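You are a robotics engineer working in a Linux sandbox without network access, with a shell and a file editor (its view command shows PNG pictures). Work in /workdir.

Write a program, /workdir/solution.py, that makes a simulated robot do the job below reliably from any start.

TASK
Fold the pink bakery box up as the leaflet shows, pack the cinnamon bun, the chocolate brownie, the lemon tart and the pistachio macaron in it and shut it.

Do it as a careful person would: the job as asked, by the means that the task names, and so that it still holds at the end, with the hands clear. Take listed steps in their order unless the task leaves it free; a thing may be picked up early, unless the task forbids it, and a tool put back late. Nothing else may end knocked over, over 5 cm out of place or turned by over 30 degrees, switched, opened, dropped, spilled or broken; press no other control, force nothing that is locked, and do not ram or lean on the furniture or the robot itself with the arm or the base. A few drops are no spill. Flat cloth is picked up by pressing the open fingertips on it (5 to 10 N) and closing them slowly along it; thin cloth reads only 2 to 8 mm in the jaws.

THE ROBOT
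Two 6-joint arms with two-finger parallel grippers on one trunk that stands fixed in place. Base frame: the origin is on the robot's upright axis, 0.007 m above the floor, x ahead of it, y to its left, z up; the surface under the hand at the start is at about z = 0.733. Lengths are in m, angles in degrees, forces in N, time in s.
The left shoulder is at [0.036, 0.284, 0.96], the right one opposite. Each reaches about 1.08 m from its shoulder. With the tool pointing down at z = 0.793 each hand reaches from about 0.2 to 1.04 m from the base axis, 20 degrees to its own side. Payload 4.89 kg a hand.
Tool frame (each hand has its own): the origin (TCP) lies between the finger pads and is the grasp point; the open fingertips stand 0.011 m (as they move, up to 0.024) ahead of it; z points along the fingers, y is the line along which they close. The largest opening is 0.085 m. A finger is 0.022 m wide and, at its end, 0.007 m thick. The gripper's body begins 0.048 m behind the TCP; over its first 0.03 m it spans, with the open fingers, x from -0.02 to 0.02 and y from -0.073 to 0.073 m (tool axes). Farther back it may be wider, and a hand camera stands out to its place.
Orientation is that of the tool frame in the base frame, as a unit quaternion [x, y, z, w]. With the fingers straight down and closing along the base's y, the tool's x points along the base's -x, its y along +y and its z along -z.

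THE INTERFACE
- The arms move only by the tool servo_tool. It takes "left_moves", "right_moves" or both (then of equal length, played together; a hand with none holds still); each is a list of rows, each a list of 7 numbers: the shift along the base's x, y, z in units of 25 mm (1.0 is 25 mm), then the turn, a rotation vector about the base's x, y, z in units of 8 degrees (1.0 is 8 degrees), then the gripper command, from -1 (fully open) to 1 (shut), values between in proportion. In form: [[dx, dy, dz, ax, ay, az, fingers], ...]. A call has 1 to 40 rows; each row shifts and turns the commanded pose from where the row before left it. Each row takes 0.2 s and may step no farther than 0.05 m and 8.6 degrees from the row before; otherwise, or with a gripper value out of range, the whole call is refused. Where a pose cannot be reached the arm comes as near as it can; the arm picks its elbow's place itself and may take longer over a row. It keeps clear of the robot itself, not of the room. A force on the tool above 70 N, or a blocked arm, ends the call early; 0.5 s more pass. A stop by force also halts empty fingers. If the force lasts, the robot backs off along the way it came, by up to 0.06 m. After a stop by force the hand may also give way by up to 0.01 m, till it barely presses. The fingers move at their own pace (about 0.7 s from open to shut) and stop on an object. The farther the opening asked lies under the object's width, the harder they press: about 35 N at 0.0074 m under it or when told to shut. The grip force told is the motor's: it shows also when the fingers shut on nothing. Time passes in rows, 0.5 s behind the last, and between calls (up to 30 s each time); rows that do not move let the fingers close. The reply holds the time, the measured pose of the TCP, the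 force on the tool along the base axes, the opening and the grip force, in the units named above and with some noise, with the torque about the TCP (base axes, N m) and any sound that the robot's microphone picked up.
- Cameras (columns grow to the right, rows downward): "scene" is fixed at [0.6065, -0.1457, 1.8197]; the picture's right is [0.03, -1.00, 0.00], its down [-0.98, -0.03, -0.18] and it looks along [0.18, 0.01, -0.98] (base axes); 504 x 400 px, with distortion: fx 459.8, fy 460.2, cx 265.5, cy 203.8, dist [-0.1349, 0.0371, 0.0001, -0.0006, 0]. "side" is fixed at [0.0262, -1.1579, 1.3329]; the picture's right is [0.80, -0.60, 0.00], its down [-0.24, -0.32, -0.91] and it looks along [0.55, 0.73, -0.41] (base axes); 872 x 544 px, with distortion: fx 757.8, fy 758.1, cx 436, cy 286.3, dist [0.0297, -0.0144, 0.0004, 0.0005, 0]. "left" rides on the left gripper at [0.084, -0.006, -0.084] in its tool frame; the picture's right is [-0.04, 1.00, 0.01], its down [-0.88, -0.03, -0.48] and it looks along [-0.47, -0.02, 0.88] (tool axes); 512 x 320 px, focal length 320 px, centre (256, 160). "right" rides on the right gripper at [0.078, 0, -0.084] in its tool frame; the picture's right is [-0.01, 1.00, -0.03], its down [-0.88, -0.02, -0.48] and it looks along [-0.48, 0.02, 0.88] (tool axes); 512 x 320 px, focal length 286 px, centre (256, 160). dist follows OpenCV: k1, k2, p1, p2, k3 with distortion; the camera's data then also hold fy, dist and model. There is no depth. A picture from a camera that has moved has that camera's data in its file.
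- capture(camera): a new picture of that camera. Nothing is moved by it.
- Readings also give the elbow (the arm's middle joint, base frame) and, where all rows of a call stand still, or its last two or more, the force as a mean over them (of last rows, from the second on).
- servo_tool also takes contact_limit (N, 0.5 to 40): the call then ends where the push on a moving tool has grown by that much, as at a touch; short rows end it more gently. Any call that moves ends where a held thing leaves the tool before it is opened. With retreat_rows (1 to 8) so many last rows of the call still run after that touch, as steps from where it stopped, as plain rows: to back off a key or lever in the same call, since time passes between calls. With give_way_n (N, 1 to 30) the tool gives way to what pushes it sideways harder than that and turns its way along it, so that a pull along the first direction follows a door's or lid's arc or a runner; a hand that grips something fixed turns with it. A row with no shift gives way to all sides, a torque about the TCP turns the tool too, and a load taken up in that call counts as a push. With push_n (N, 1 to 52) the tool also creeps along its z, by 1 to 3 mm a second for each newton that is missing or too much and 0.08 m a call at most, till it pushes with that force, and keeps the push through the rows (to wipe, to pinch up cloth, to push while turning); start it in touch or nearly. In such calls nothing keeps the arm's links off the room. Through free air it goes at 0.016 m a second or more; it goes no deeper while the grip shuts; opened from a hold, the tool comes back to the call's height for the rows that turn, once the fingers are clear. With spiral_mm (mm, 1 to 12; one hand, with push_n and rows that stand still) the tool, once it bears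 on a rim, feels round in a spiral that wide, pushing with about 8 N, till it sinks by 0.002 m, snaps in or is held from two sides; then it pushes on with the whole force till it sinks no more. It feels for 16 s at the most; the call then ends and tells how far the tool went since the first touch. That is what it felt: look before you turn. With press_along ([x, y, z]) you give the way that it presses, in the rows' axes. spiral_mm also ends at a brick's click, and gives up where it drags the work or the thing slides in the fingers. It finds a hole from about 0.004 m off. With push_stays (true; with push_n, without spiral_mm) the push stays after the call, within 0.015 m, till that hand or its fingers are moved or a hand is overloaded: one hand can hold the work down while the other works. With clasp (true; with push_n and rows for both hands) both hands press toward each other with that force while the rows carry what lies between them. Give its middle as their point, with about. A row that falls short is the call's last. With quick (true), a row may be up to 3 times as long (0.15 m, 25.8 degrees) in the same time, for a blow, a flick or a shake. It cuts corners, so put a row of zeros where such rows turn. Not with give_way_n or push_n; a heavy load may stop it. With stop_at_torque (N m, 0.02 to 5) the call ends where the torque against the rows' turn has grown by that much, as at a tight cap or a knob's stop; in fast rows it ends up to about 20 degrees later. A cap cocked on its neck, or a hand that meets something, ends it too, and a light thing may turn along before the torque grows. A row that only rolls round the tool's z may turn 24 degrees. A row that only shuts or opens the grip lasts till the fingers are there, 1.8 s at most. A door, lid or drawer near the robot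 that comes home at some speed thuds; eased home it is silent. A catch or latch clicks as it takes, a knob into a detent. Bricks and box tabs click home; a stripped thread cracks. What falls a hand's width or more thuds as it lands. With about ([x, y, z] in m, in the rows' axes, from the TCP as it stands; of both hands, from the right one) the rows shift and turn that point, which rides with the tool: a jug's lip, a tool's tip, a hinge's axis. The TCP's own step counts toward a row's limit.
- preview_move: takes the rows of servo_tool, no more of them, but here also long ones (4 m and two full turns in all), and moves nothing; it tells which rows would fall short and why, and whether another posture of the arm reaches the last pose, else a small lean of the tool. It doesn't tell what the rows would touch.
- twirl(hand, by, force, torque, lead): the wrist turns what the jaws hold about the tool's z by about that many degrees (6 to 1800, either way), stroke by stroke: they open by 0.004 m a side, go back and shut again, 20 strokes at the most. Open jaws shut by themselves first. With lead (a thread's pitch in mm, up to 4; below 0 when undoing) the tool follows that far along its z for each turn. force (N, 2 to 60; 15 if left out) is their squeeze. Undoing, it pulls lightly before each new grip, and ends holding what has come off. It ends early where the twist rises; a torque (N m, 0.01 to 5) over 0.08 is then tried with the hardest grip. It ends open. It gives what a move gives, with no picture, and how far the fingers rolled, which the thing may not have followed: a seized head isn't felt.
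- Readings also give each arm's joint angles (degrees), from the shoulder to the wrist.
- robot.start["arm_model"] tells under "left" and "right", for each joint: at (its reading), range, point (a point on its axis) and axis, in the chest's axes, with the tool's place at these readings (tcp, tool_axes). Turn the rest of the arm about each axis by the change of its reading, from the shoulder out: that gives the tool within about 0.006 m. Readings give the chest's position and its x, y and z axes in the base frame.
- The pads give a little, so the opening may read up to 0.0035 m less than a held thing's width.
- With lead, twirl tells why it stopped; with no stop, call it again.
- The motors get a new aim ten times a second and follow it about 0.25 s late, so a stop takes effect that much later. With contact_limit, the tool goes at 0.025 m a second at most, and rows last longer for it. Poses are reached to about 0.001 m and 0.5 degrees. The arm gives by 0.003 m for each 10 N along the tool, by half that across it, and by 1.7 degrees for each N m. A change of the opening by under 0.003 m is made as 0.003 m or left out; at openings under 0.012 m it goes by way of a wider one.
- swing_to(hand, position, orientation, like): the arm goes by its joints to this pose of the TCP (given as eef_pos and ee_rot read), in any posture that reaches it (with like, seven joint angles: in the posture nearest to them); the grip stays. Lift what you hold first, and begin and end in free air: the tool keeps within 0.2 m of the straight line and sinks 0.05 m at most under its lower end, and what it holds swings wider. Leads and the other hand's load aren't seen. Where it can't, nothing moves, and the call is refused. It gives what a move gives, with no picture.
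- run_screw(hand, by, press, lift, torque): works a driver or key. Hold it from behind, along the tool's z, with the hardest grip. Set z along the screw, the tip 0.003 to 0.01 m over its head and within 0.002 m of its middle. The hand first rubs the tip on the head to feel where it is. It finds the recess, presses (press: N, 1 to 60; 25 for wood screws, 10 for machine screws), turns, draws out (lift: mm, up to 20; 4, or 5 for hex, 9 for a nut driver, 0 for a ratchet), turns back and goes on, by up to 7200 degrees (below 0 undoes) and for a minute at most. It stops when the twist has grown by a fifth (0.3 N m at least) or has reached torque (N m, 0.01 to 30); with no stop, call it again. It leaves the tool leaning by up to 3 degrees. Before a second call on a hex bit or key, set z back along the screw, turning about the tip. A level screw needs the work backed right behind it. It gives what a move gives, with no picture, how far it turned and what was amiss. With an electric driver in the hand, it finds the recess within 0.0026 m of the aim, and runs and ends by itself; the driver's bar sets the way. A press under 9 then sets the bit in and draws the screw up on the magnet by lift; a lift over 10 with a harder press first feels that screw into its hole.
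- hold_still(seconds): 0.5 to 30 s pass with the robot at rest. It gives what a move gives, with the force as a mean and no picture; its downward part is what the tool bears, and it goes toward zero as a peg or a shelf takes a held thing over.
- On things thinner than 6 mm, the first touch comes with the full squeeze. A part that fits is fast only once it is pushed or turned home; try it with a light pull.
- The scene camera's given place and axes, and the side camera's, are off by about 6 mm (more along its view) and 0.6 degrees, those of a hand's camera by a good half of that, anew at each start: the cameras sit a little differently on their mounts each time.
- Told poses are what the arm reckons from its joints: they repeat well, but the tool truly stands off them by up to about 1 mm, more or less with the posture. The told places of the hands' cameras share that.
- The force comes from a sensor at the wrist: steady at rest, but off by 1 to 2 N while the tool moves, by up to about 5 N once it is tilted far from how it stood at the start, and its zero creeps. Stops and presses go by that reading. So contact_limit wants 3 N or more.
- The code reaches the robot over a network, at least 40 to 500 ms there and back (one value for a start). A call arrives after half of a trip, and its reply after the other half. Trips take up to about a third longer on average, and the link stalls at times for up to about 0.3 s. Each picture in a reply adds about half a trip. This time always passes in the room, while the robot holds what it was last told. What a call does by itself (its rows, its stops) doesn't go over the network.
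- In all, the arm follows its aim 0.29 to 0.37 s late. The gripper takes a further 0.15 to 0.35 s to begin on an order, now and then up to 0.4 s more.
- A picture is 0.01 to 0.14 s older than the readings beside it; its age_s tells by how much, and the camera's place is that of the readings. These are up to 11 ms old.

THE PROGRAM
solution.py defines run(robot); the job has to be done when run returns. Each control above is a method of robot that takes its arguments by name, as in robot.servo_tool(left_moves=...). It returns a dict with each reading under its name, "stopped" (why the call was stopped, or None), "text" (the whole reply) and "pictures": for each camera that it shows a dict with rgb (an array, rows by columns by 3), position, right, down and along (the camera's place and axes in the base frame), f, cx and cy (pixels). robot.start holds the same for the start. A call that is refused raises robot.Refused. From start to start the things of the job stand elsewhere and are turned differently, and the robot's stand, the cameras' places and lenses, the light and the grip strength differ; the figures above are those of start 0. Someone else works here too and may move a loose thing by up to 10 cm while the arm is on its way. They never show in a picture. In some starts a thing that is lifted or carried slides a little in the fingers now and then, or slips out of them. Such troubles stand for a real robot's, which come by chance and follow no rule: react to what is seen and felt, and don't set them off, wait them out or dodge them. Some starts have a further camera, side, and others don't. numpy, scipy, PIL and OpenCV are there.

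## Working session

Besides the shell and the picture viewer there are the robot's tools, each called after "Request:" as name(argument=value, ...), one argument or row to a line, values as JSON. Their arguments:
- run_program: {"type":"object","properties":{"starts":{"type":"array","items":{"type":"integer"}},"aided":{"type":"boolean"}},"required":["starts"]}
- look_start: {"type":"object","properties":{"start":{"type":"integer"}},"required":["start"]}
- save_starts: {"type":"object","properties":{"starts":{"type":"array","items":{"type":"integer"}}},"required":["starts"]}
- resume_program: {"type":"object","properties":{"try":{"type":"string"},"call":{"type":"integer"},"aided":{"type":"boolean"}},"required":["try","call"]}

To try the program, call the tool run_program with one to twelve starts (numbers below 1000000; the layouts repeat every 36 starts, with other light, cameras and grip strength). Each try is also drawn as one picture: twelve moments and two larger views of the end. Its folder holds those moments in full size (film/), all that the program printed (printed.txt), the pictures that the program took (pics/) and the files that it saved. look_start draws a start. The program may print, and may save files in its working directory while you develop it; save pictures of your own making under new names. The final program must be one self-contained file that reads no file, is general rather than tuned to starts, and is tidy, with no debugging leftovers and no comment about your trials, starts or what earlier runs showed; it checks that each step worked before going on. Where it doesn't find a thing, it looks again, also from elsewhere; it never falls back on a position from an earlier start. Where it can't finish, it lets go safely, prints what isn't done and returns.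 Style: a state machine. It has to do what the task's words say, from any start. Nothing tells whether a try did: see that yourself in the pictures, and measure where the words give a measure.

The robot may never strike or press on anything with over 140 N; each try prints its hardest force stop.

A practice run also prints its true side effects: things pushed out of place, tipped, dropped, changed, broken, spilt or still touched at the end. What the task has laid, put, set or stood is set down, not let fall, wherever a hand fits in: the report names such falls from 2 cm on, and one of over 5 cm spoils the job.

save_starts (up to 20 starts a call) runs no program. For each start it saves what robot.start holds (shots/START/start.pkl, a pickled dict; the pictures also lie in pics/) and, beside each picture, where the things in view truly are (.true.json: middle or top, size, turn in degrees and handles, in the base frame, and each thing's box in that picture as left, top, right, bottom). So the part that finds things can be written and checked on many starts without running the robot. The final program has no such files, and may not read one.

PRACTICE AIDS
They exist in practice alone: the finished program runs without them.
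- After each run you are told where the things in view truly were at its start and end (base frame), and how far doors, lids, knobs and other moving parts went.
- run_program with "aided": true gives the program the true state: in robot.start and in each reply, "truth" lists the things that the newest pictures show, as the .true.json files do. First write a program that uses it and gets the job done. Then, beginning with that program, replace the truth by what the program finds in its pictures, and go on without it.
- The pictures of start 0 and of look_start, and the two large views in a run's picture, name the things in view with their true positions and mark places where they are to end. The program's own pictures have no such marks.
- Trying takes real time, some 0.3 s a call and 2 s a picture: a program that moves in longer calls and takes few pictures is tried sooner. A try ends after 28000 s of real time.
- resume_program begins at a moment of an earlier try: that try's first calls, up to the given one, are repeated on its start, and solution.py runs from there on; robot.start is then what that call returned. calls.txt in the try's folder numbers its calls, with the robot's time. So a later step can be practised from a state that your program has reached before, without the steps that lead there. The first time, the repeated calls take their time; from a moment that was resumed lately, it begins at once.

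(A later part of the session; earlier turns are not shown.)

```bash
cd /workdir && wc -l src/*.py && cat src/a_geo.py src/b_see.py
```

```text
  157 src/a_geo.py
  187 src/b_see.py
  221 src/c_arms.py
  119 src/d_plan.py
  124 src/e_pastry.py
  521 src/f_job.py
   58 src/g_run.py
 1387 total
"""Folds the pink bakery box, packs the four pastries in it and shuts it.

Lengths are in mm and angles in degrees. Work is planned in the box's frame: its
origin lies on the table under the middle of the base, u points to the far side
wall, v to the front wall (the robot's left) and w up.
"""
from collections import Counter, namedtuple
from contextlib import suppress
from functools import partial
from itertools import product

import cv2
import numpy as np
from scipy.ndimage import map_coordinates
from scipy.optimize import least_squares
from scipy.spatial.distance import cdist
from scipy.spatial.transform import Rotation

HANDS = ('left', 'right')
U, V, W = np.eye(3)
NEAR, FAR = -1, 1
BACK, FRONT = -1, 1


class Failed(Exception):
    """A step has not worked."""


# ---------------------------------------------------------------- geometry

def sin(angle):
    return np.sin(np.radians(angle))


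def cos(angle):
    return np.cos(np.radians(angle))


def bearing(x, y):
    return np.degrees(np.arctan2(y, x))


def turn(axis, angle):
    return Rotation.from_rotvec(np.multiply(axis, angle), degrees=True)


def arc(first, second, angle):
    """The direction that lies at this angle from the first axis toward the second."""
    return cos(angle) * first + sin(angle) * second


class Frame:
    """A level frame, placed in the robot's base frame."""

    def __init__(self, origin=(0, 0, 0), yaw=0.0):
        self.origin, self.yaw, self.rotation = np.array(origin, float), yaw, turn(W, yaw)

    def to_base(self, points):
        return self.rotation.apply(points) + self.origin

    def from_base(self, points):
        return self.rotation.apply(points - self.origin, inverse=True)

    def moved(self, u=0.0, v=0.0, w=0.0, yaw=0.0):
        return Frame(self.to_base([u, v, w]), self.yaw + yaw)

    def toward(self, other, share):
        return Frame(self.origin + share * (other.origin - self.origin), self.yaw + share * (other.yaw - self.yaw))

    def distance(self, other):
        """About how far the ends of the blank move between two places."""
        return np.hypot(np.linalg.norm(other.origin - self.origin), 4 * (other.yaw - self.yaw))


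CARD = 3.0
Panel = namedtuple('Panel', 'parent hinge axis corners')


def cut_blank():
    """The panels of the flat blank, each with the hinge that joins it to its parent."""
    panels = {}

    def add(name, parent, hinge, outward, corners):
        panels[name] = Panel(parent, hinge * outward + CARD / 2 * W, np.cross(outward, W),
                             np.array([(u, v, CARD / 2) for u, v in corners]))

    def strip(name, parent, v0, v1, u0, u1):
        add(name, parent, abs(v0), np.sign(v1) * V, [(-u0, v0), (u0, v0), (u1, v1), (-u1, v1)])

    strip('base', None, -91.5, 91.5, 86.5, 86.5)
    strip('front', 'base', 91.5, 144.6, 88, 88)
    strip('top', 'front', 144.6, 151.6, 84.5, 84.5)
    strip('inner', 'top', 151.6, 202, 84.5, 81.5)
    strip('back', 'base', -91.5, -144.6, 88, 88)
    strip('lid', 'back', -144.6, -318, 83.5, 83.5)
    strip('flap', 'lid', -318, -365, 78, 66.5)
    side = [(86.5, -88.2), (140.2, -88.2), (140.2, 88.2), (86.5, 88.2)]
    ear = [(90, 88.2), (138.8, 88.2), (138.8, 128), (129, 148.2), (90, 148.2)]
    wing = [(82, 152.5), (100, 160), (110, 171), (128, 201), (128, 295), (82, 313)]
    for s in (NEAR, FAR):
        add(('side', s), 'base', 86.5, s * U, [(s * u, v) for u, v in side])
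        add(('wing', s), 'lid', 82, s * U, [(s * u, -v) for u, v in wing])
        for end in (BACK, FRONT):
            add(('ear', s, end), ('side', s), 88.2, end * V, [(s * u, end * v) for u, v in ear])
    return panels


PANELS = cut_blank()
Rims = namedtuple('Rims', 'panel point outward cut')


def trace_rims():
    """Points along the edges of the flat panels; those that are on no crease are on a cut."""
    rims = []
    for index, (name, panel) in enumerate(PANELS.items()):
        creases = [other for other in PANELS.values() if other is panel or other.parent == name]
        for start, end in zip(np.roll(panel.corners, 1, axis=0), panel.corners):
            length = np.linalg.norm(end - start)
            outward = np.cross(end - start, W) / length
            outward *= np.sign(outward @ (start - panel.corners.mean(axis=0)))
            for point in np.linspace(start, end, int(length / 3) + 1)[1:-1]:
                cut = all(np.linalg.norm(np.cross(point - crease.hinge, crease.axis)) > 3 for crease in creases)
                rims.append((index, point, outward, cut))
    return Rims(*map(np.array, zip(*rims)))


RIMS = trace_rims()


def folded(angles):
    """Each panel's transform from the flat blank when the hinges stand at these angles."""
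    placed = {None: np.eye(4)}
    for name, panel in PANELS.items():
        bend = np.eye(4)
        bend[:3, :3] = turn(panel.axis, angles.get(name, 0)).as_matrix()
        bend[:3, 3] = panel.hinge - bend[:3, :3] @ panel.hinge
        placed[name] = placed[panel.parent] @ bend
    return np.array([placed[name] for name in PANELS])


def transform(matrices, points):
    return np.einsum('...ij,...j', matrices[..., :3, :3], points) + matrices[..., :3, 3]


def first_hit(shape, eye, points):
    """The share of its way at which each ray from the eye to a point meets the folded card, if it does."""
    hits = np.full(len(points), np.inf)
    for matrix, panel in zip(np.linalg.inv(shape), PANELS.values()):
        start, ends = transform(matrix, eye), transform(matrix, points)
        share = (CARD / 2 - start[2]) / (ends[:, 2] - start[2] + 1e-9)
        offsets = (start + share[:, None] * (ends - start))[:, None] - panel.corners
        turns = np.cross(offsets, np.roll(offsets, 1, axis=1))[..., 2]
        inside = (turns.min(axis=1) * turns.max(axis=1) > 0) & (share > 0)
        hits[inside] = np.minimum(hits, share)[inside]
    return hits


# ------------------------------------------------------------------ seeing

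PINK, DARK = np.float32([1, -2, 1]), np.float32([0, -0.2, -0.2])
BOARD = np.array([295.0, 111.0, 12.0])


class View:
    """A picture and the place of its camera, put right by the error of the camera's mount."""

    def __init__(self, camera, picture, mounts):
        self.camera, self.picture, self.mounts = camera, picture, mounts
        self.position = 1000 * np.array(picture['position'])
        self.axes = np.array([picture[name] for name in ('right', 'down', 'along')])
        self.colour = np.log(cv2.GaussianBlur(np.float32(picture['rgb']), (0, 0), 0.7) + 12)
        self.pink = self.colour @ PINK

    def project(self, points):
        """Pixel places of points of the base frame."""
        mount, lens = self.mounts[self.camera], self.picture
        seen = turn(mount[3:], 1).apply((points - self.position) @ self.axes.T + mount[:3])
        x, y = np.clip(seen[:, :2] / np.maximum(seen[:, 2:], 1), -5, 5).T
        k1, k2, p1, p2, k3 = lens.get('dist', np.zeros(5))
        r = x * x + y * y
        gain = 1 + r * (k1 + r * (k2 + r * k3))
        x, y = (x * gain + 2 * p1 * x * y + p2 * (r + 2 * x * x),
                y * gain + 2 * p2 * x * y + p1 * (r + 2 * y * y))
        return np.c_[lens['f'] * x + lens['cx'], lens.get('fy', lens['f']) * y + lens['cy']]

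    def plan(self, frame, us, vs, w=0.0):
        """The colours of a level plane, by u and v; zero where the picture ends."""
        grid = np.stack(np.meshgrid(us, vs, [w], indexing='ij'), -1).reshape(-1, 3)
        pixels = np.float32(self.project(frame.to_base(grid))).reshape(len(us), len(vs), 2)
        return cv2.remap(self.colour, pixels, None, cv2.INTER_LINEAR)

    def outline(self, frame, angles):
        """The rims at which the pink should end in this view: the box's silhouette and the cuts that show."""
        eye, shape = frame.from_base(self.position), folded(angles)
        placed = shape[RIMS.panel]
        facing = np.sign(transform(np.linalg.inv(shape), eye)[RIMS.panel, 2:] - CARD / 2)
        flat = RIMS.point + CARD / 2 * facing * W
        points = transform(placed, flat)
        outward, through = (transform(placed, flat + step) - points for step in (RIMS.outward, -facing * W))
        aside = np.cross(np.cross(outward, through), points - eye)
        aside *= (np.sign(np.sum(aside * outward, axis=1)) / np.linalg.norm(aside, axis=1))[:, None]
        pixels = self.project(frame.to_base(points))
        normals = self.project(frame.to_base(points + aside)) - pixels
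        scale = np.linalg.norm(normals, axis=1, keepdims=True) + 1e-6
        cuts = RIMS.cut & (CARD * np.sum(scale * aside * through, axis=1) > 2)
        cuts &= (first_hit(shape, eye, points) > 0.97) & (first_hit(shape, eye, points + 5 * outward) > 1.03)
        free = np.all([np.isinf(first_hit(shape, eye, points + aside * step / scale)) for step in (2, 5, 8)], axis=0)
        free &= np.all(cdist(pixels, pixels[cuts]) > 12, axis=1)
        keep = np.flatnonzero((cuts | free) & np.all((pixels > 6) & (pixels < np.flip(self.pink.shape) - 7), axis=1))
        keep = keep[np.unique(pixels[keep] // 4, axis=0, return_index=True)[1]]
        return RIMS.panel[keep], flat[keep], pixels[keep], (normals / scale)[keep]

    def edges(self, frame, angles, search):
        """The outline, moved to where the pink ends within so many mm; without a normal where it doesn't."""
        panels, flat, pixels, normals = self.outline(frame, angles)
        reach = 1.5 + search * self.picture['f'] / max(np.linalg.norm(self.position - frame.origin), 200)
        offsets = np.arange(-reach, reach, 0.25)
        steps = sum(sign * along(self.pink, pixels, normals, offsets - sign * d)
                    for sign in (1, -1) for d in (0.75, 1.75)) / 2
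        best = (steps * (1 - 0.4 * abs(offsets) / reach)).argmax(axis=1)
        found = (steps.max(axis=1) > 0.07) & (best > 0) & (best < len(offsets) - 1)
        return panels, flat, pixels + offsets[best, None] * normals, normals * found[:, None]


def along(image, pixels, normals, offsets):
    """An image's values at these offsets along each pixel's normal."""
    places = pixels[:, None] + normals[:, None] * np.reshape(offsets, (1, -1, 1))
    return map_coordinates(image, [places[..., 1], places[..., 0]], order=1, mode='nearest')


Fit = namedtuple('Fit', 'frame angles share support')


def fit_box(views, frame, angles, searches=(10, 5, 2, 1), height=0.01, calibrate=False):
    """Lays the box's outline on the pictures by its place and the angles of its bent hinges.

    Also tells the share of the outline that matches, and a score by which to compare fits.
    height is the doubt about the table's height. With calibrate, the blank also serves as
    a target from which the errors of the cameras' mounts are found.
    """
    mounts, expected = views[0].mounts, np.array(list(angles.values()), float)
    cameras = sorted({view.camera for view in views}) if calibrate else []
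    doubts = np.concatenate([(100, 100, height, 30), np.full(len(angles), 2)] + [
        np.array([3, 3, 6, 0.35, 0.35, 0.35]) * (1 if camera in HANDS else 2) for camera in cameras])

    def unpack(x):
        place, bends, errors = np.split(x, (4, 4 + len(angles)))
        mounts.update(zip(cameras, errors.reshape(-1, 6).copy()))
        return frame.moved(*place), dict(zip(angles, expected + bends))

    def misses(x, matches):
        place, bends = unpack(x)
        shape = folded(bends)
        return np.concatenate([
            np.sum((view.project(place.to_base(transform(shape[panels], flat))) - pixels) * normals, axis=1)
            for view, (panels, flat, pixels, normals) in zip(views, matches)])

    def costs(x, matches, scale):
        miss = misses(x, matches)
        return np.r_[miss / np.hypot(1, miss / scale), x / doubts]

    x = np.concatenate([np.zeros(4 + len(angles))] + [mounts[camera] for camera in cameras])
    for search in searches:
        matches = [view.edges(*unpack(x), search) for view in views]
        x = least_squares(costs, x + 1e-3, args=(matches, 0.5 + search / 2), method='lm', max_nfev=20 * len(x)).x
    close = (abs(misses(x, matches)) < 1.5) & np.concatenate([match[3].any(axis=1) for match in matches])
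    return Fit(*unpack(x), close.sum() / max(len(close), 50), np.sum(close - 0.3))


def gauge(views, frame, angles, hinge):
    """The angle of one hinge at which the box's outline matches the pictures best."""
    def support(angle):
        found = [view.edges(frame, {**angles, hinge: angle}, 3)[3].any(axis=1) for view in views]
        return np.sum(np.concatenate(found) - 0.3) - abs(angle - angles[hinge]) / 10

    return max(range(0, 121, 2 if hinge in ('back', 'lid') else 5), key=support)


def fit_fold(views, frame, angles, hinge, angle):
    """Fits the box with a hinge folded to an angle, unless the pictures clearly show it unmoved or elsewhere."""
    def fit(guess):
        guesses = {**angles, hinge: guess}
        if 'back' in angles and hinge != 'back':
            guesses['back'] = gauge(views, frame, guesses, 'back')
        return fit_box(views, frame, guesses)

    expected = fit(angle)
    others = map(fit, (angles.get(hinge, 0), gauge(views, expected.frame, expected.angles, hinge)))
    return max(expected._replace(support=expected.support + 8), *others, key=lambda option: option.support)


def search_shape(view, frame, us, vs, tint, polygons, yaws):
    """The frame in which flat polygons best cover a patch that has more of a tint than its ground."""
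    cell = us[1] - us[0]
    slope = np.dstack(np.gradient(cv2.GaussianBlur(view.plan(frame, us, vs) @ tint, (0, 0), 1.2)))
    slope /= np.linalg.norm(slope, axis=2, keepdims=True) + 0.03
    half, found = int(np.linalg.norm(np.vstack(polygons), axis=1).max() / cell) + 4, []
    for yaw in yaws:
        shape = np.zeros((2 * half + 1, 2 * half + 1), np.float32)
        for corners in polygons:
            drawn = turn(W, yaw).apply(corners)[:, 1::-1] / cell + half
            cv2.fillPoly(shape, [np.int32(np.round(drawn))], 1)
        pattern = np.dstack(np.gradient(cv2.GaussianBlur(shape, (0, 0), 0.8)))
        _, score, _, (j, i) = cv2.minMaxLoc(cv2.matchTemplate(slope, pattern, cv2.TM_CCORR))
        found.append((score, us[i + half], vs[j + half], yaw))
    _, u, v, yaw = max(found)
    return frame.moved(u, v, 0, yaw)


def search_box(view, around, angles):
    """The rough place of the box, folded so far, wherever it is on the table."""
    eye = around.from_base(view.position)
    panels = [transform(matrix, panel.corners) for matrix, panel in zip(folded(angles), PANELS.values())]
    shadows = [eye + (corners - eye) * eye[2] / (eye[2] - corners[:, 2:]) for corners in panels]
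    return search_shape(view, around, np.arange(-700, 700, 5.0), np.arange(-1100, 1100, 5.0),
                        PINK, shadows, range(-60, 61, 3))


def search_board(view, edge):
    """The frame of the dark serving board, which lies to the left of the box."""
    corners = BOARD * [(1, 1, 0), (1, -1, 0), (-1, -1, 0), (-1, 1, 0)] / 2
    return search_shape(view, edge.moved(w=BOARD[2]), np.arange(-70, 550, 3.0), np.arange(20, 700, 3.0),
                        DARK, [corners], range(-90, 90, 2))


def search_table_edge(view, box):
    """A frame on the table's near edge, with u pointing over the table: where its colour first breaks off."""
    cell = 2.0
    us, vs = np.arange(0, -400, -cell), np.arange(-520, 400, cell)
    blank = np.zeros((len(us), len(vs)), np.uint8)
    for panel in PANELS.values():
        cv2.fillPoly(blank, [np.int32((panel.corners[:, 1::-1] - (vs[0], 0)) / (cell, -cell))], 1)
    colour = view.plan(box, us, vs)
    steps = np.linalg.norm(colour[4:] - colour[:-4], axis=2) * (1 - cv2.dilate(blank, np.ones((13, 13)))[2:-2])
    breaks = (steps[:-1] > 0.25) & (steps[:-1] >= steps[1:])
    points = np.c_[us[breaks.argmax(axis=0) + 2], vs][breaks.any(axis=0)]
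    lines = []
    for yaw in np.arange(-45, 45, 0.5):
        support = np.exp(-((points @ (cos(yaw), sin(yaw)) - us[:, None]) / 3) ** 2).sum(axis=1)
        lines.append((support.max(), us[support.argmax()], yaw))
    _, u, yaw = max(lines)
    return box.moved(yaw=yaw).moved(u)
```

```bash
cd /workdir && cat src/c_arms.py src/d_plan.py
```

```text
# ------------------------------------------------------------------ moving

OPEN = 85.0
HALF_FINGER = 11.0
TOUCHING, HOLDING_GENTLY = 0.5, 2.0
SHOULDERS = {'left': np.array([60, 420, 960]), 'right': np.array([60, -420, 960])}
DOWN = Rotation.from_quat([0, 1, 0, 0])
Pose = namedtuple('Pose', 'position rotation gap rows', defaults=(None, None, None, 1))


def finger_length(gap):
    """How far the fingertips stand ahead of the grasp point at this opening."""
    return np.sqrt(57.15 ** 2 - (gap / 2 - 5.3) ** 2) - 32.8


def leaning(toward, angle):
    return turn(arc(V, -U, toward), angle)


def stance(roll=0, toward=0, lean=0):
    """Fingers down, rolled (0: closing along v, camera on the near side), wrist leaning to a bearing."""
    return leaning(toward, lean) * turn(W, roll) * DOWN


def at(point, rotation, gap=0.0, rows=1, x=0.0, y=0.0):
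    """The pose that brings the fingertips' end, at x and y of the tool, to a point."""
    return Pose(np.subtract(point, rotation.apply([x, y, finger_length(gap)])), rotation, gap, rows)


def shifted(pose, by, rows=1):
    return pose._replace(position=pose.position + by, rows=rows)


def drawn_back(pose, by):
    return shifted(pose, -by * pose.rotation.apply(W))


def posture(hand, position, axes):
    """With the tool there (base frame): the arm's spare reach, its wrist's roll and its wrist's three joints."""
    side = 1 if hand == 'right' else -1
    wrist = position - 242 * axes[..., 2] - SHOULDERS[hand]
    swing = np.arctan2(wrist[..., 1], wrist[..., 0]) - side * np.arcsin(
        np.minimum(134 / np.hypot(wrist[..., 0], wrist[..., 1]), 1))
    across = np.stack([-np.sin(swing), np.cos(swing), 0 * swing], -1)
    link = np.cross(axes[..., 2], across)
    link /= np.linalg.norm(link, axis=-1, keepdims=True)
    roll = bearing(-np.sum(link * axes[..., 0], -1), np.sum(link * axes[..., 1], -1))
    joints = np.array([wrist, wrist - 100 * link, wrist - 100 * link - 134 * side * across])
    return 817 - np.linalg.norm(joints[2], axis=-1), roll, joints + SHOULDERS[hand]


def posture_in(frame, hand, pose):
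    return posture(hand, frame.to_base(pose.position), (frame.rotation * pose.rotation).as_matrix())


def facing(point, rotation, distance=150):
    """The pose from which the hand's camera has a point in the middle of its picture, clear of the fingers."""
    return Pose(np.subtract(point, rotation.apply([44 - 0.43 * distance, 0, distance])), rotation, OPEN)


def overlooking(frame, hand, point, distance):
    """The steepest view of a point that an arm can reach."""
    toward = bearing(*(frame.from_base(SHOULDERS[hand]) - point)[:2])
    poses = [facing(point, stance(toward - 180, toward, lean), distance) for lean in range(0, 45, 5)]
    return max(poses, key=lambda pose: min(posture_in(frame, hand, pose)[0], 12))


def between(start, end, share):
    swing = (end.rotation * start.rotation.inv()).as_rotvec(degrees=True)
    return Pose(start.position + share * (end.position - start.position), turn(swing, share) * start.rotation,
                start.gap + share * (end.gap - start.gap))


class Arms:
    """Leads the hands through poses that are given in the frame of the work."""

    def __init__(self, robot):
        self.robot, self.reading, self.frame = robot, robot.start, Frame()
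        self.aims = {hand: Pose(gap=self.gap(hand)) for hand in HANDS}
        self.pressing, self.clicks = dict.fromkeys(HANDS), 0
        self.take_aims(*HANDS)

    def take_aims(self, *hands):
        """Takes the measured poses for the commanded ones, as the robot does after a stop."""
        for hand in hands:
            self.aims[hand] = Pose(1000 * np.array(self.reading[hand + '_eef_pos']),
                                   Rotation.from_quat(self.reading[hand + '_ee_rot']), self.aims[hand].gap)

    def aim(self, hand):
        position, rotation, gap, _ = self.aims[hand]
        return Pose(self.frame.from_base(position), self.frame.rotation.inv() * rotation, gap)

    def gap(self, hand):
        return float(np.clip(1000 * self.reading[hand + '_finger_gap'], 0, OPEN))

    def squeeze(self, hand):
        return self.reading[hand + '_finger_force']

    def force(self, hand):
        return self.frame.rotation.apply(np.array(self.reading[hand + '_wrist_force']), inverse=True)

    def tip(self, hand, x=0.0, y=0.0):
        """Where the fingertips' end is measured to be."""
        offset = Rotation.from_quat(self.reading[hand + '_ee_rot']).apply([x, y, finger_length(self.gap(hand))])
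        return self.frame.from_base(1000 * np.array(self.reading[hand + '_eef_pos']) + offset)

    def track(self, hand, poses, step):
        """The commanded poses, row by row in the base frame, that lead through these poses."""
        track = [self.aims[hand]]
        for position, rotation, gap, rows in poses:
            start = track[-1]
            end = Pose(start.position if position is None else self.frame.to_base(position),
                       start.rotation if rotation is None else self.frame.rotation * rotation,
                       start.gap if gap is None else gap)
            rows = int(np.ceil(max(rows, np.linalg.norm(end.position - start.position) / step,
                                   np.degrees((end.rotation * start.rotation.inv()).magnitude()) / 8)))
            track += [between(start, end, (i + 1) / rows) for i in range(rows)]
        return track

    def move(self, hand, *poses, step=40.0, carrying=False, **options):
        """Moves a hand through poses; tells whether a touch, or the loss of its load, ended the move."""
        track = self.track(hand, poses, step)
        while len(track) > 1:
            part = track[:41]
            rows = [[*(b.position - a.position) / 25, *(b.rotation * a.rotation.inv()).as_rotvec(degrees=True) / 8,
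                     np.clip(1 - 2 * b.gap / OPEN, -1, 1)] for a, b in zip(part, part[1:])]
            self.reading = self.robot.servo_tool(**{hand + '_moves': np.array(rows).tolist()}, **options)
            self.aims[hand], track = part[-1], track[40:]
            self.clicks += self.reading['text'].count('click')
            reason = self.reading['stopped']
            if reason:
                self.take_aims(*HANDS)
                if carrying or 'contact_limit' in options:
                    return True
                if 'force' in reason or 'block' in reason:
                    raise Failed(f'the {hand} arm was stopped: {reason}')
                track = self.rejoin(hand, part[1:], track[1:], step)
        return False

    def rejoin(self, hand, begun, rest, step):
        """What is left of a track after card that the jaws had squeezed has slid out of them."""
        here = self.aims[hand]
        passed = np.argmin([np.linalg.norm(pose.position - here.position) for pose in begun])
        self.aims[hand] = here._replace(gap=begun[passed].gap)
        return self.track(hand, [Pose(self.frame.from_base(pose.position), self.frame.rotation.inv() * pose.rotation,
                                      pose.gap) for pose in begun[passed:] + rest], step)

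    def travel(self, hand, pose, *further):
        """Moves through free air, rolling the way round that the wrist allows, and checks the arrival."""
        start = self.aim(hand)
        pose = pose._replace(gap=start.gap if pose.gap is None else pose.gap)
        rolls = [posture_in(self.frame, hand, end)[1] for end in (start, pose)]
        unrolled = [end._replace(rotation=end.rotation * turn(W, -roll)) for end, roll in zip((start, pose), rolls)]
        midway = between(*unrolled, 0.5)
        self.move(hand, midway._replace(rotation=midway.rotation * turn(W, np.mean(rolls))), pose, Pose())
        if np.linalg.norm(1000 * np.array(self.reading[hand + '_eef_pos']) - self.aims[hand].position) > 12:
            self.take_aims(hand)
            raise Failed(f'the {hand} hand fell short of its place')
        if further:
            self.move(hand, *further)

    def rise(self, hand, by):
        self.move(hand, shifted(self.aim(hand), by * W, 3))

    def wait(self, seconds):
        self.reading = self.robot.hold_still(seconds=seconds)

    def steady_squeeze(self, hand):
        """The grip force, which jitters on soft things, as the middle one of three readings."""
        forces = [self.squeeze(hand)]
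        while len(forces) < 3 and (max(forces) > TOUCHING / 2 or self.reading['stopped']):
            self.move(hand, Pose(), carrying=True)
            forces.append(self.squeeze(hand))
        return np.median(forces)

    def grip_gently(self, hand, narrowest):
        """Closes the jaws until they just hold something, and tells whether they do.

        The jaws make no step under 3 mm, so each small step goes by way of a wider opening.
        """
        force = self.steady_squeeze(hand)
        while force < HOLDING_GENTLY and self.aims[hand].gap > narrowest:
            gap, step = self.aims[hand].gap, 1.5
            if force > TOUCHING:
                narrowest, step = max(narrowest, gap - 5.5), 1
            self.move(hand, Pose(gap=gap + 3.1), Pose(gap=gap - step), carrying=True)
            force = self.steady_squeeze(hand)
        return force > TOUCHING

    def carry(self, hand, pose):
        """Moves what the jaws hold gently, taking a loose hold in; tells whether it is still held."""
        for _ in range(4):
            stopped = self.move(hand, pose._replace(gap=None), step=15, carrying=True)
            if self.steady_squeeze(hand) < TOUCHING:
                self.move(hand, Pose(gap=self.aims[hand].gap - 3.1), carrying=True)
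                if self.steady_squeeze(hand) < TOUCHING:
                    return False
            if not stopped:
                return True
        raise Failed(f'the {hand} arm keeps being stopped')

    def hold_down(self, hand, point, rotation, force):
        """Sets the shut fingers on the card and leaves them pressing there."""
        if self.pressing[hand] == point:
            return
        self.let_up(hand)
        spot = at(point, rotation)
        self.travel(hand, shifted(spot, 95 * W), shifted(spot, 30 * W), shifted(spot, 8 * W, 2))
        self.pressing[hand] = point
        self.move(hand, shifted(spot, -2 * W, 3), Pose(rows=3), shifted(spot, -2 * W - force / 20 * U, 2),
                  push_n=force, push_stays=True, press_along=[0, 0, -1])
        if self.force(hand)[2] < force / 2:
            raise Failed(f'the {hand} hand found nothing to hold down')

    def let_up(self, hand, by=(0, 0, 110)):
        if self.pressing[hand]:
            self.pressing[hand] = None
            self.move(hand, shifted(self.aim(hand), by, 4), Pose(rows=2))
            self.take_aims(hand)


# ------------------------------------------------------- poses at the box

WORKPLACE = (800, 0, 738)
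PARKING = {'left': np.array([400, 330, 1020]), 'right': np.array([400, -520, 1020])}
BACK_HINGE = np.array([0, -91.5, CARD / 2])
LID_HINGE = BACK_HINGE + 53.1 * W
FRONT_FOOT = 93.0 * V
HOLDING = stance(-90, 120, 25)
BESIDE = stance(0, 135, 20)
PRYING = stance(90, -90, 24)
PINCHING = stance(0, 180, 26)
ROLLING = leaning(90, 8) * stance(0, 180, 28)
PINCH = at((0, 88, 16), PINCHING, 5, 3)
OVER_LID = at((0, -260, 245), stance(90, -90, 10), OPEN)


def lid_axes(angle):
    """The directions along the lid and out of its inner face when it is raised by this angle."""
    return arc(-V, W, angle), arc(W, V, angle)


def behind_lid(angle, radius, rows=1):
    """The shut fingers against the outside of the raised lid."""
    lean = np.interp(angle, (50, 90), (50, 28))
    return at(BACK_HINGE + radius * lid_axes(angle)[0] - CARD / 2 * lid_axes(angle)[1],
              stance(90, -90, lean), rows=rows, x=-HALF_FINGER)


def on_lid(angle, radius, rows=2):
    """The shut fingers on the lid when it is bent by this angle over the upright back wall."""
    out, inward = lid_axes(90 + angle)
    return at(LID_HINGE + radius * out - CARD / 2 * inward + 2 * W, stance(90, -90, 30), rows=rows,
              x=np.interp(angle, (50, 70), (-HALF_FINGER, HALF_FINGER)))


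def on_flap(slope, bend, rows=2, off=0.0):
    """The shut fingers on the flap, with the lid at this slope and the flap bent by this angle."""
    point = (LID_HINGE + 173.4 * arc(V, W, slope) + 27 * arc(V, W, slope - bend)
             + (CARD / 2 + off) * arc(V, W, slope - bend + 90))
    return at(point, stance(-90, 110, 30), rows=rows, x=-HALF_FINGER)


def astride_rim(side, raised, bend, twist, gap, rows=1, off=0.0):
    """The jaws round the rim of a wing (side 0: the flap) that is bent by one angle, turned by another."""
    up, inward = lid_axes(raised)
    if side:
        hinge, out, end, width, slant = BACK_HINGE + 184 * up + 82 * side * U, side * U, up, 46, 15
    else:
        hinge, out, end, width, slant = BACK_HINGE + 226.5 * up, up, -U, 47, 85
    flat, across = arc(out, inward, twist), arc(out, inward, twist + 90)
    z, x = -arc(end, flat, slant), arc(flat, -end, slant)
    rim = hinge + width * arc(out, inward, bend) + CARD / 2 * arc(out, inward, bend - 90)
    point = rim - 15 * flat + HALF_FINGER * x + (gap / 2 - off) * across
    x = x if side else -x
    return at(point, Rotation.from_matrix(np.c_[x, np.cross(z, x), z]), gap, rows)


def on_wing(side, bend, rows=1):
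    """The shut fingers against a wing of the lid, which lies flat."""
    out = side * U
    rim = 82 * out - 235 * V + CARD / 2 * W + 46 * arc(out, W, bend) + CARD / 2 * arc(out, W, bend - 90)
    point = (rim - np.interp(bend, (60, 110), (13, 9)) * arc(out, W, max(bend, 90))
             + np.interp(bend, (25, 35, 90, 135), (22, 13, 13, 7)) * out)
    return at(point, stance(90, -90, 15), rows=rows, x=HALF_FINGER)


def tipped(pinch, angle):
    """The pinch on the front wall when the tray is tipped onto its front edge."""
    rotation = turn(U, -angle)
    return Pose(FRONT_FOOT + rotation.apply(pinch.position - FRONT_FOOT), rotation * pinch.rotation)


def board_gap(board, place, front):
    """How far the box's front, at this distance from its middle, keeps from the board."""
    rim = np.linspace((-95, front, 0), (95, front, 0), 12)
    outside = abs(board.from_base(place.to_base(rim))[:, :2]) - BOARD[:2] / 2
    return np.linalg.norm(np.maximum(outside, 0), axis=1).min()


def spare_reach(place, poses):
    return min(posture_in(place, hand, pose)[0] for hand, pose in poses)


def place_for_blank(edge, board, box):
    """Where both arms reach the flat blank best; its near side lies well on or well over the table's edge."""
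    farthest = [('left', at((0, 47, 58), ROLLING)), ('left', at((3, 78, 100), HOLDING)),
                ('right', at((128, 120, 90), stance(90, 180, 10))),
                ('right', at((115, 45, 90), leaning(0, 3.5) * PRYING, OPEN))]
    (inset, here, _), options = edge.from_base(box.origin), []
    for closer in range(-60, 200, 5):
        for shift in range(-200, 101, 10):
            place = edge.moved(inset - closer, here + shift, 0, box.yaw - edge.yaw)
            pried, *corners = edge.from_base(place.to_base([(-140, 45, 0), (-88, -92, 0), (-88, 92, 0)]))[:, 0]
            gap = board_gap(board, place, 204)
            if gap > 30 and abs(pried) > 20 and min(corners) > 10:
                merit = (min(spare_reach(place, farthest), 25) + min(gap, 55) / 10
                         - abs(closer) / 8 - abs(shift) / 40)
                options.append((merit, place))
    return max(options, key=lambda option: option[0])[1]


def place_for_tray(edge, board, box):
    """Where the lid's wings are in the right arm's reach and the tray is handy for packing."""
    farthest = [('left', PINCH), ('right', astride_rim(FAR, 32, 0, 45, 60, off=40)),
                ('right', astride_rim(FAR, 68, 0, 45, 60, off=40)), ('right', shifted(on_wing(FAR, 25), 90 * W))]
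    packing = [(hand, at((0, 0, 60), stance())) for hand in HANDS]
    here, options = edge.from_base(box.origin)[1], []
    for inset in range(120, 201, 20):
        for shift in range(-40, 121, 20):
            for yaw in range(0, -26, -5):
                place = edge.moved(inset, here + shift, 0, yaw)
                wing = edge.from_base(place.to_base([-82, -235, 0]))[0]
                if board_gap(board, place, 95) > 80:
                    merit = (min(spare_reach(place, farthest), 25) + min(spare_reach(place, packing), 10) / 10
                             + min(wing, 20) / 5 + inset / 40 + yaw / 10 - abs(shift) / 100)
                    options.append((merit, place))
    return max(options, key=lambda option: option[0])[1]
```

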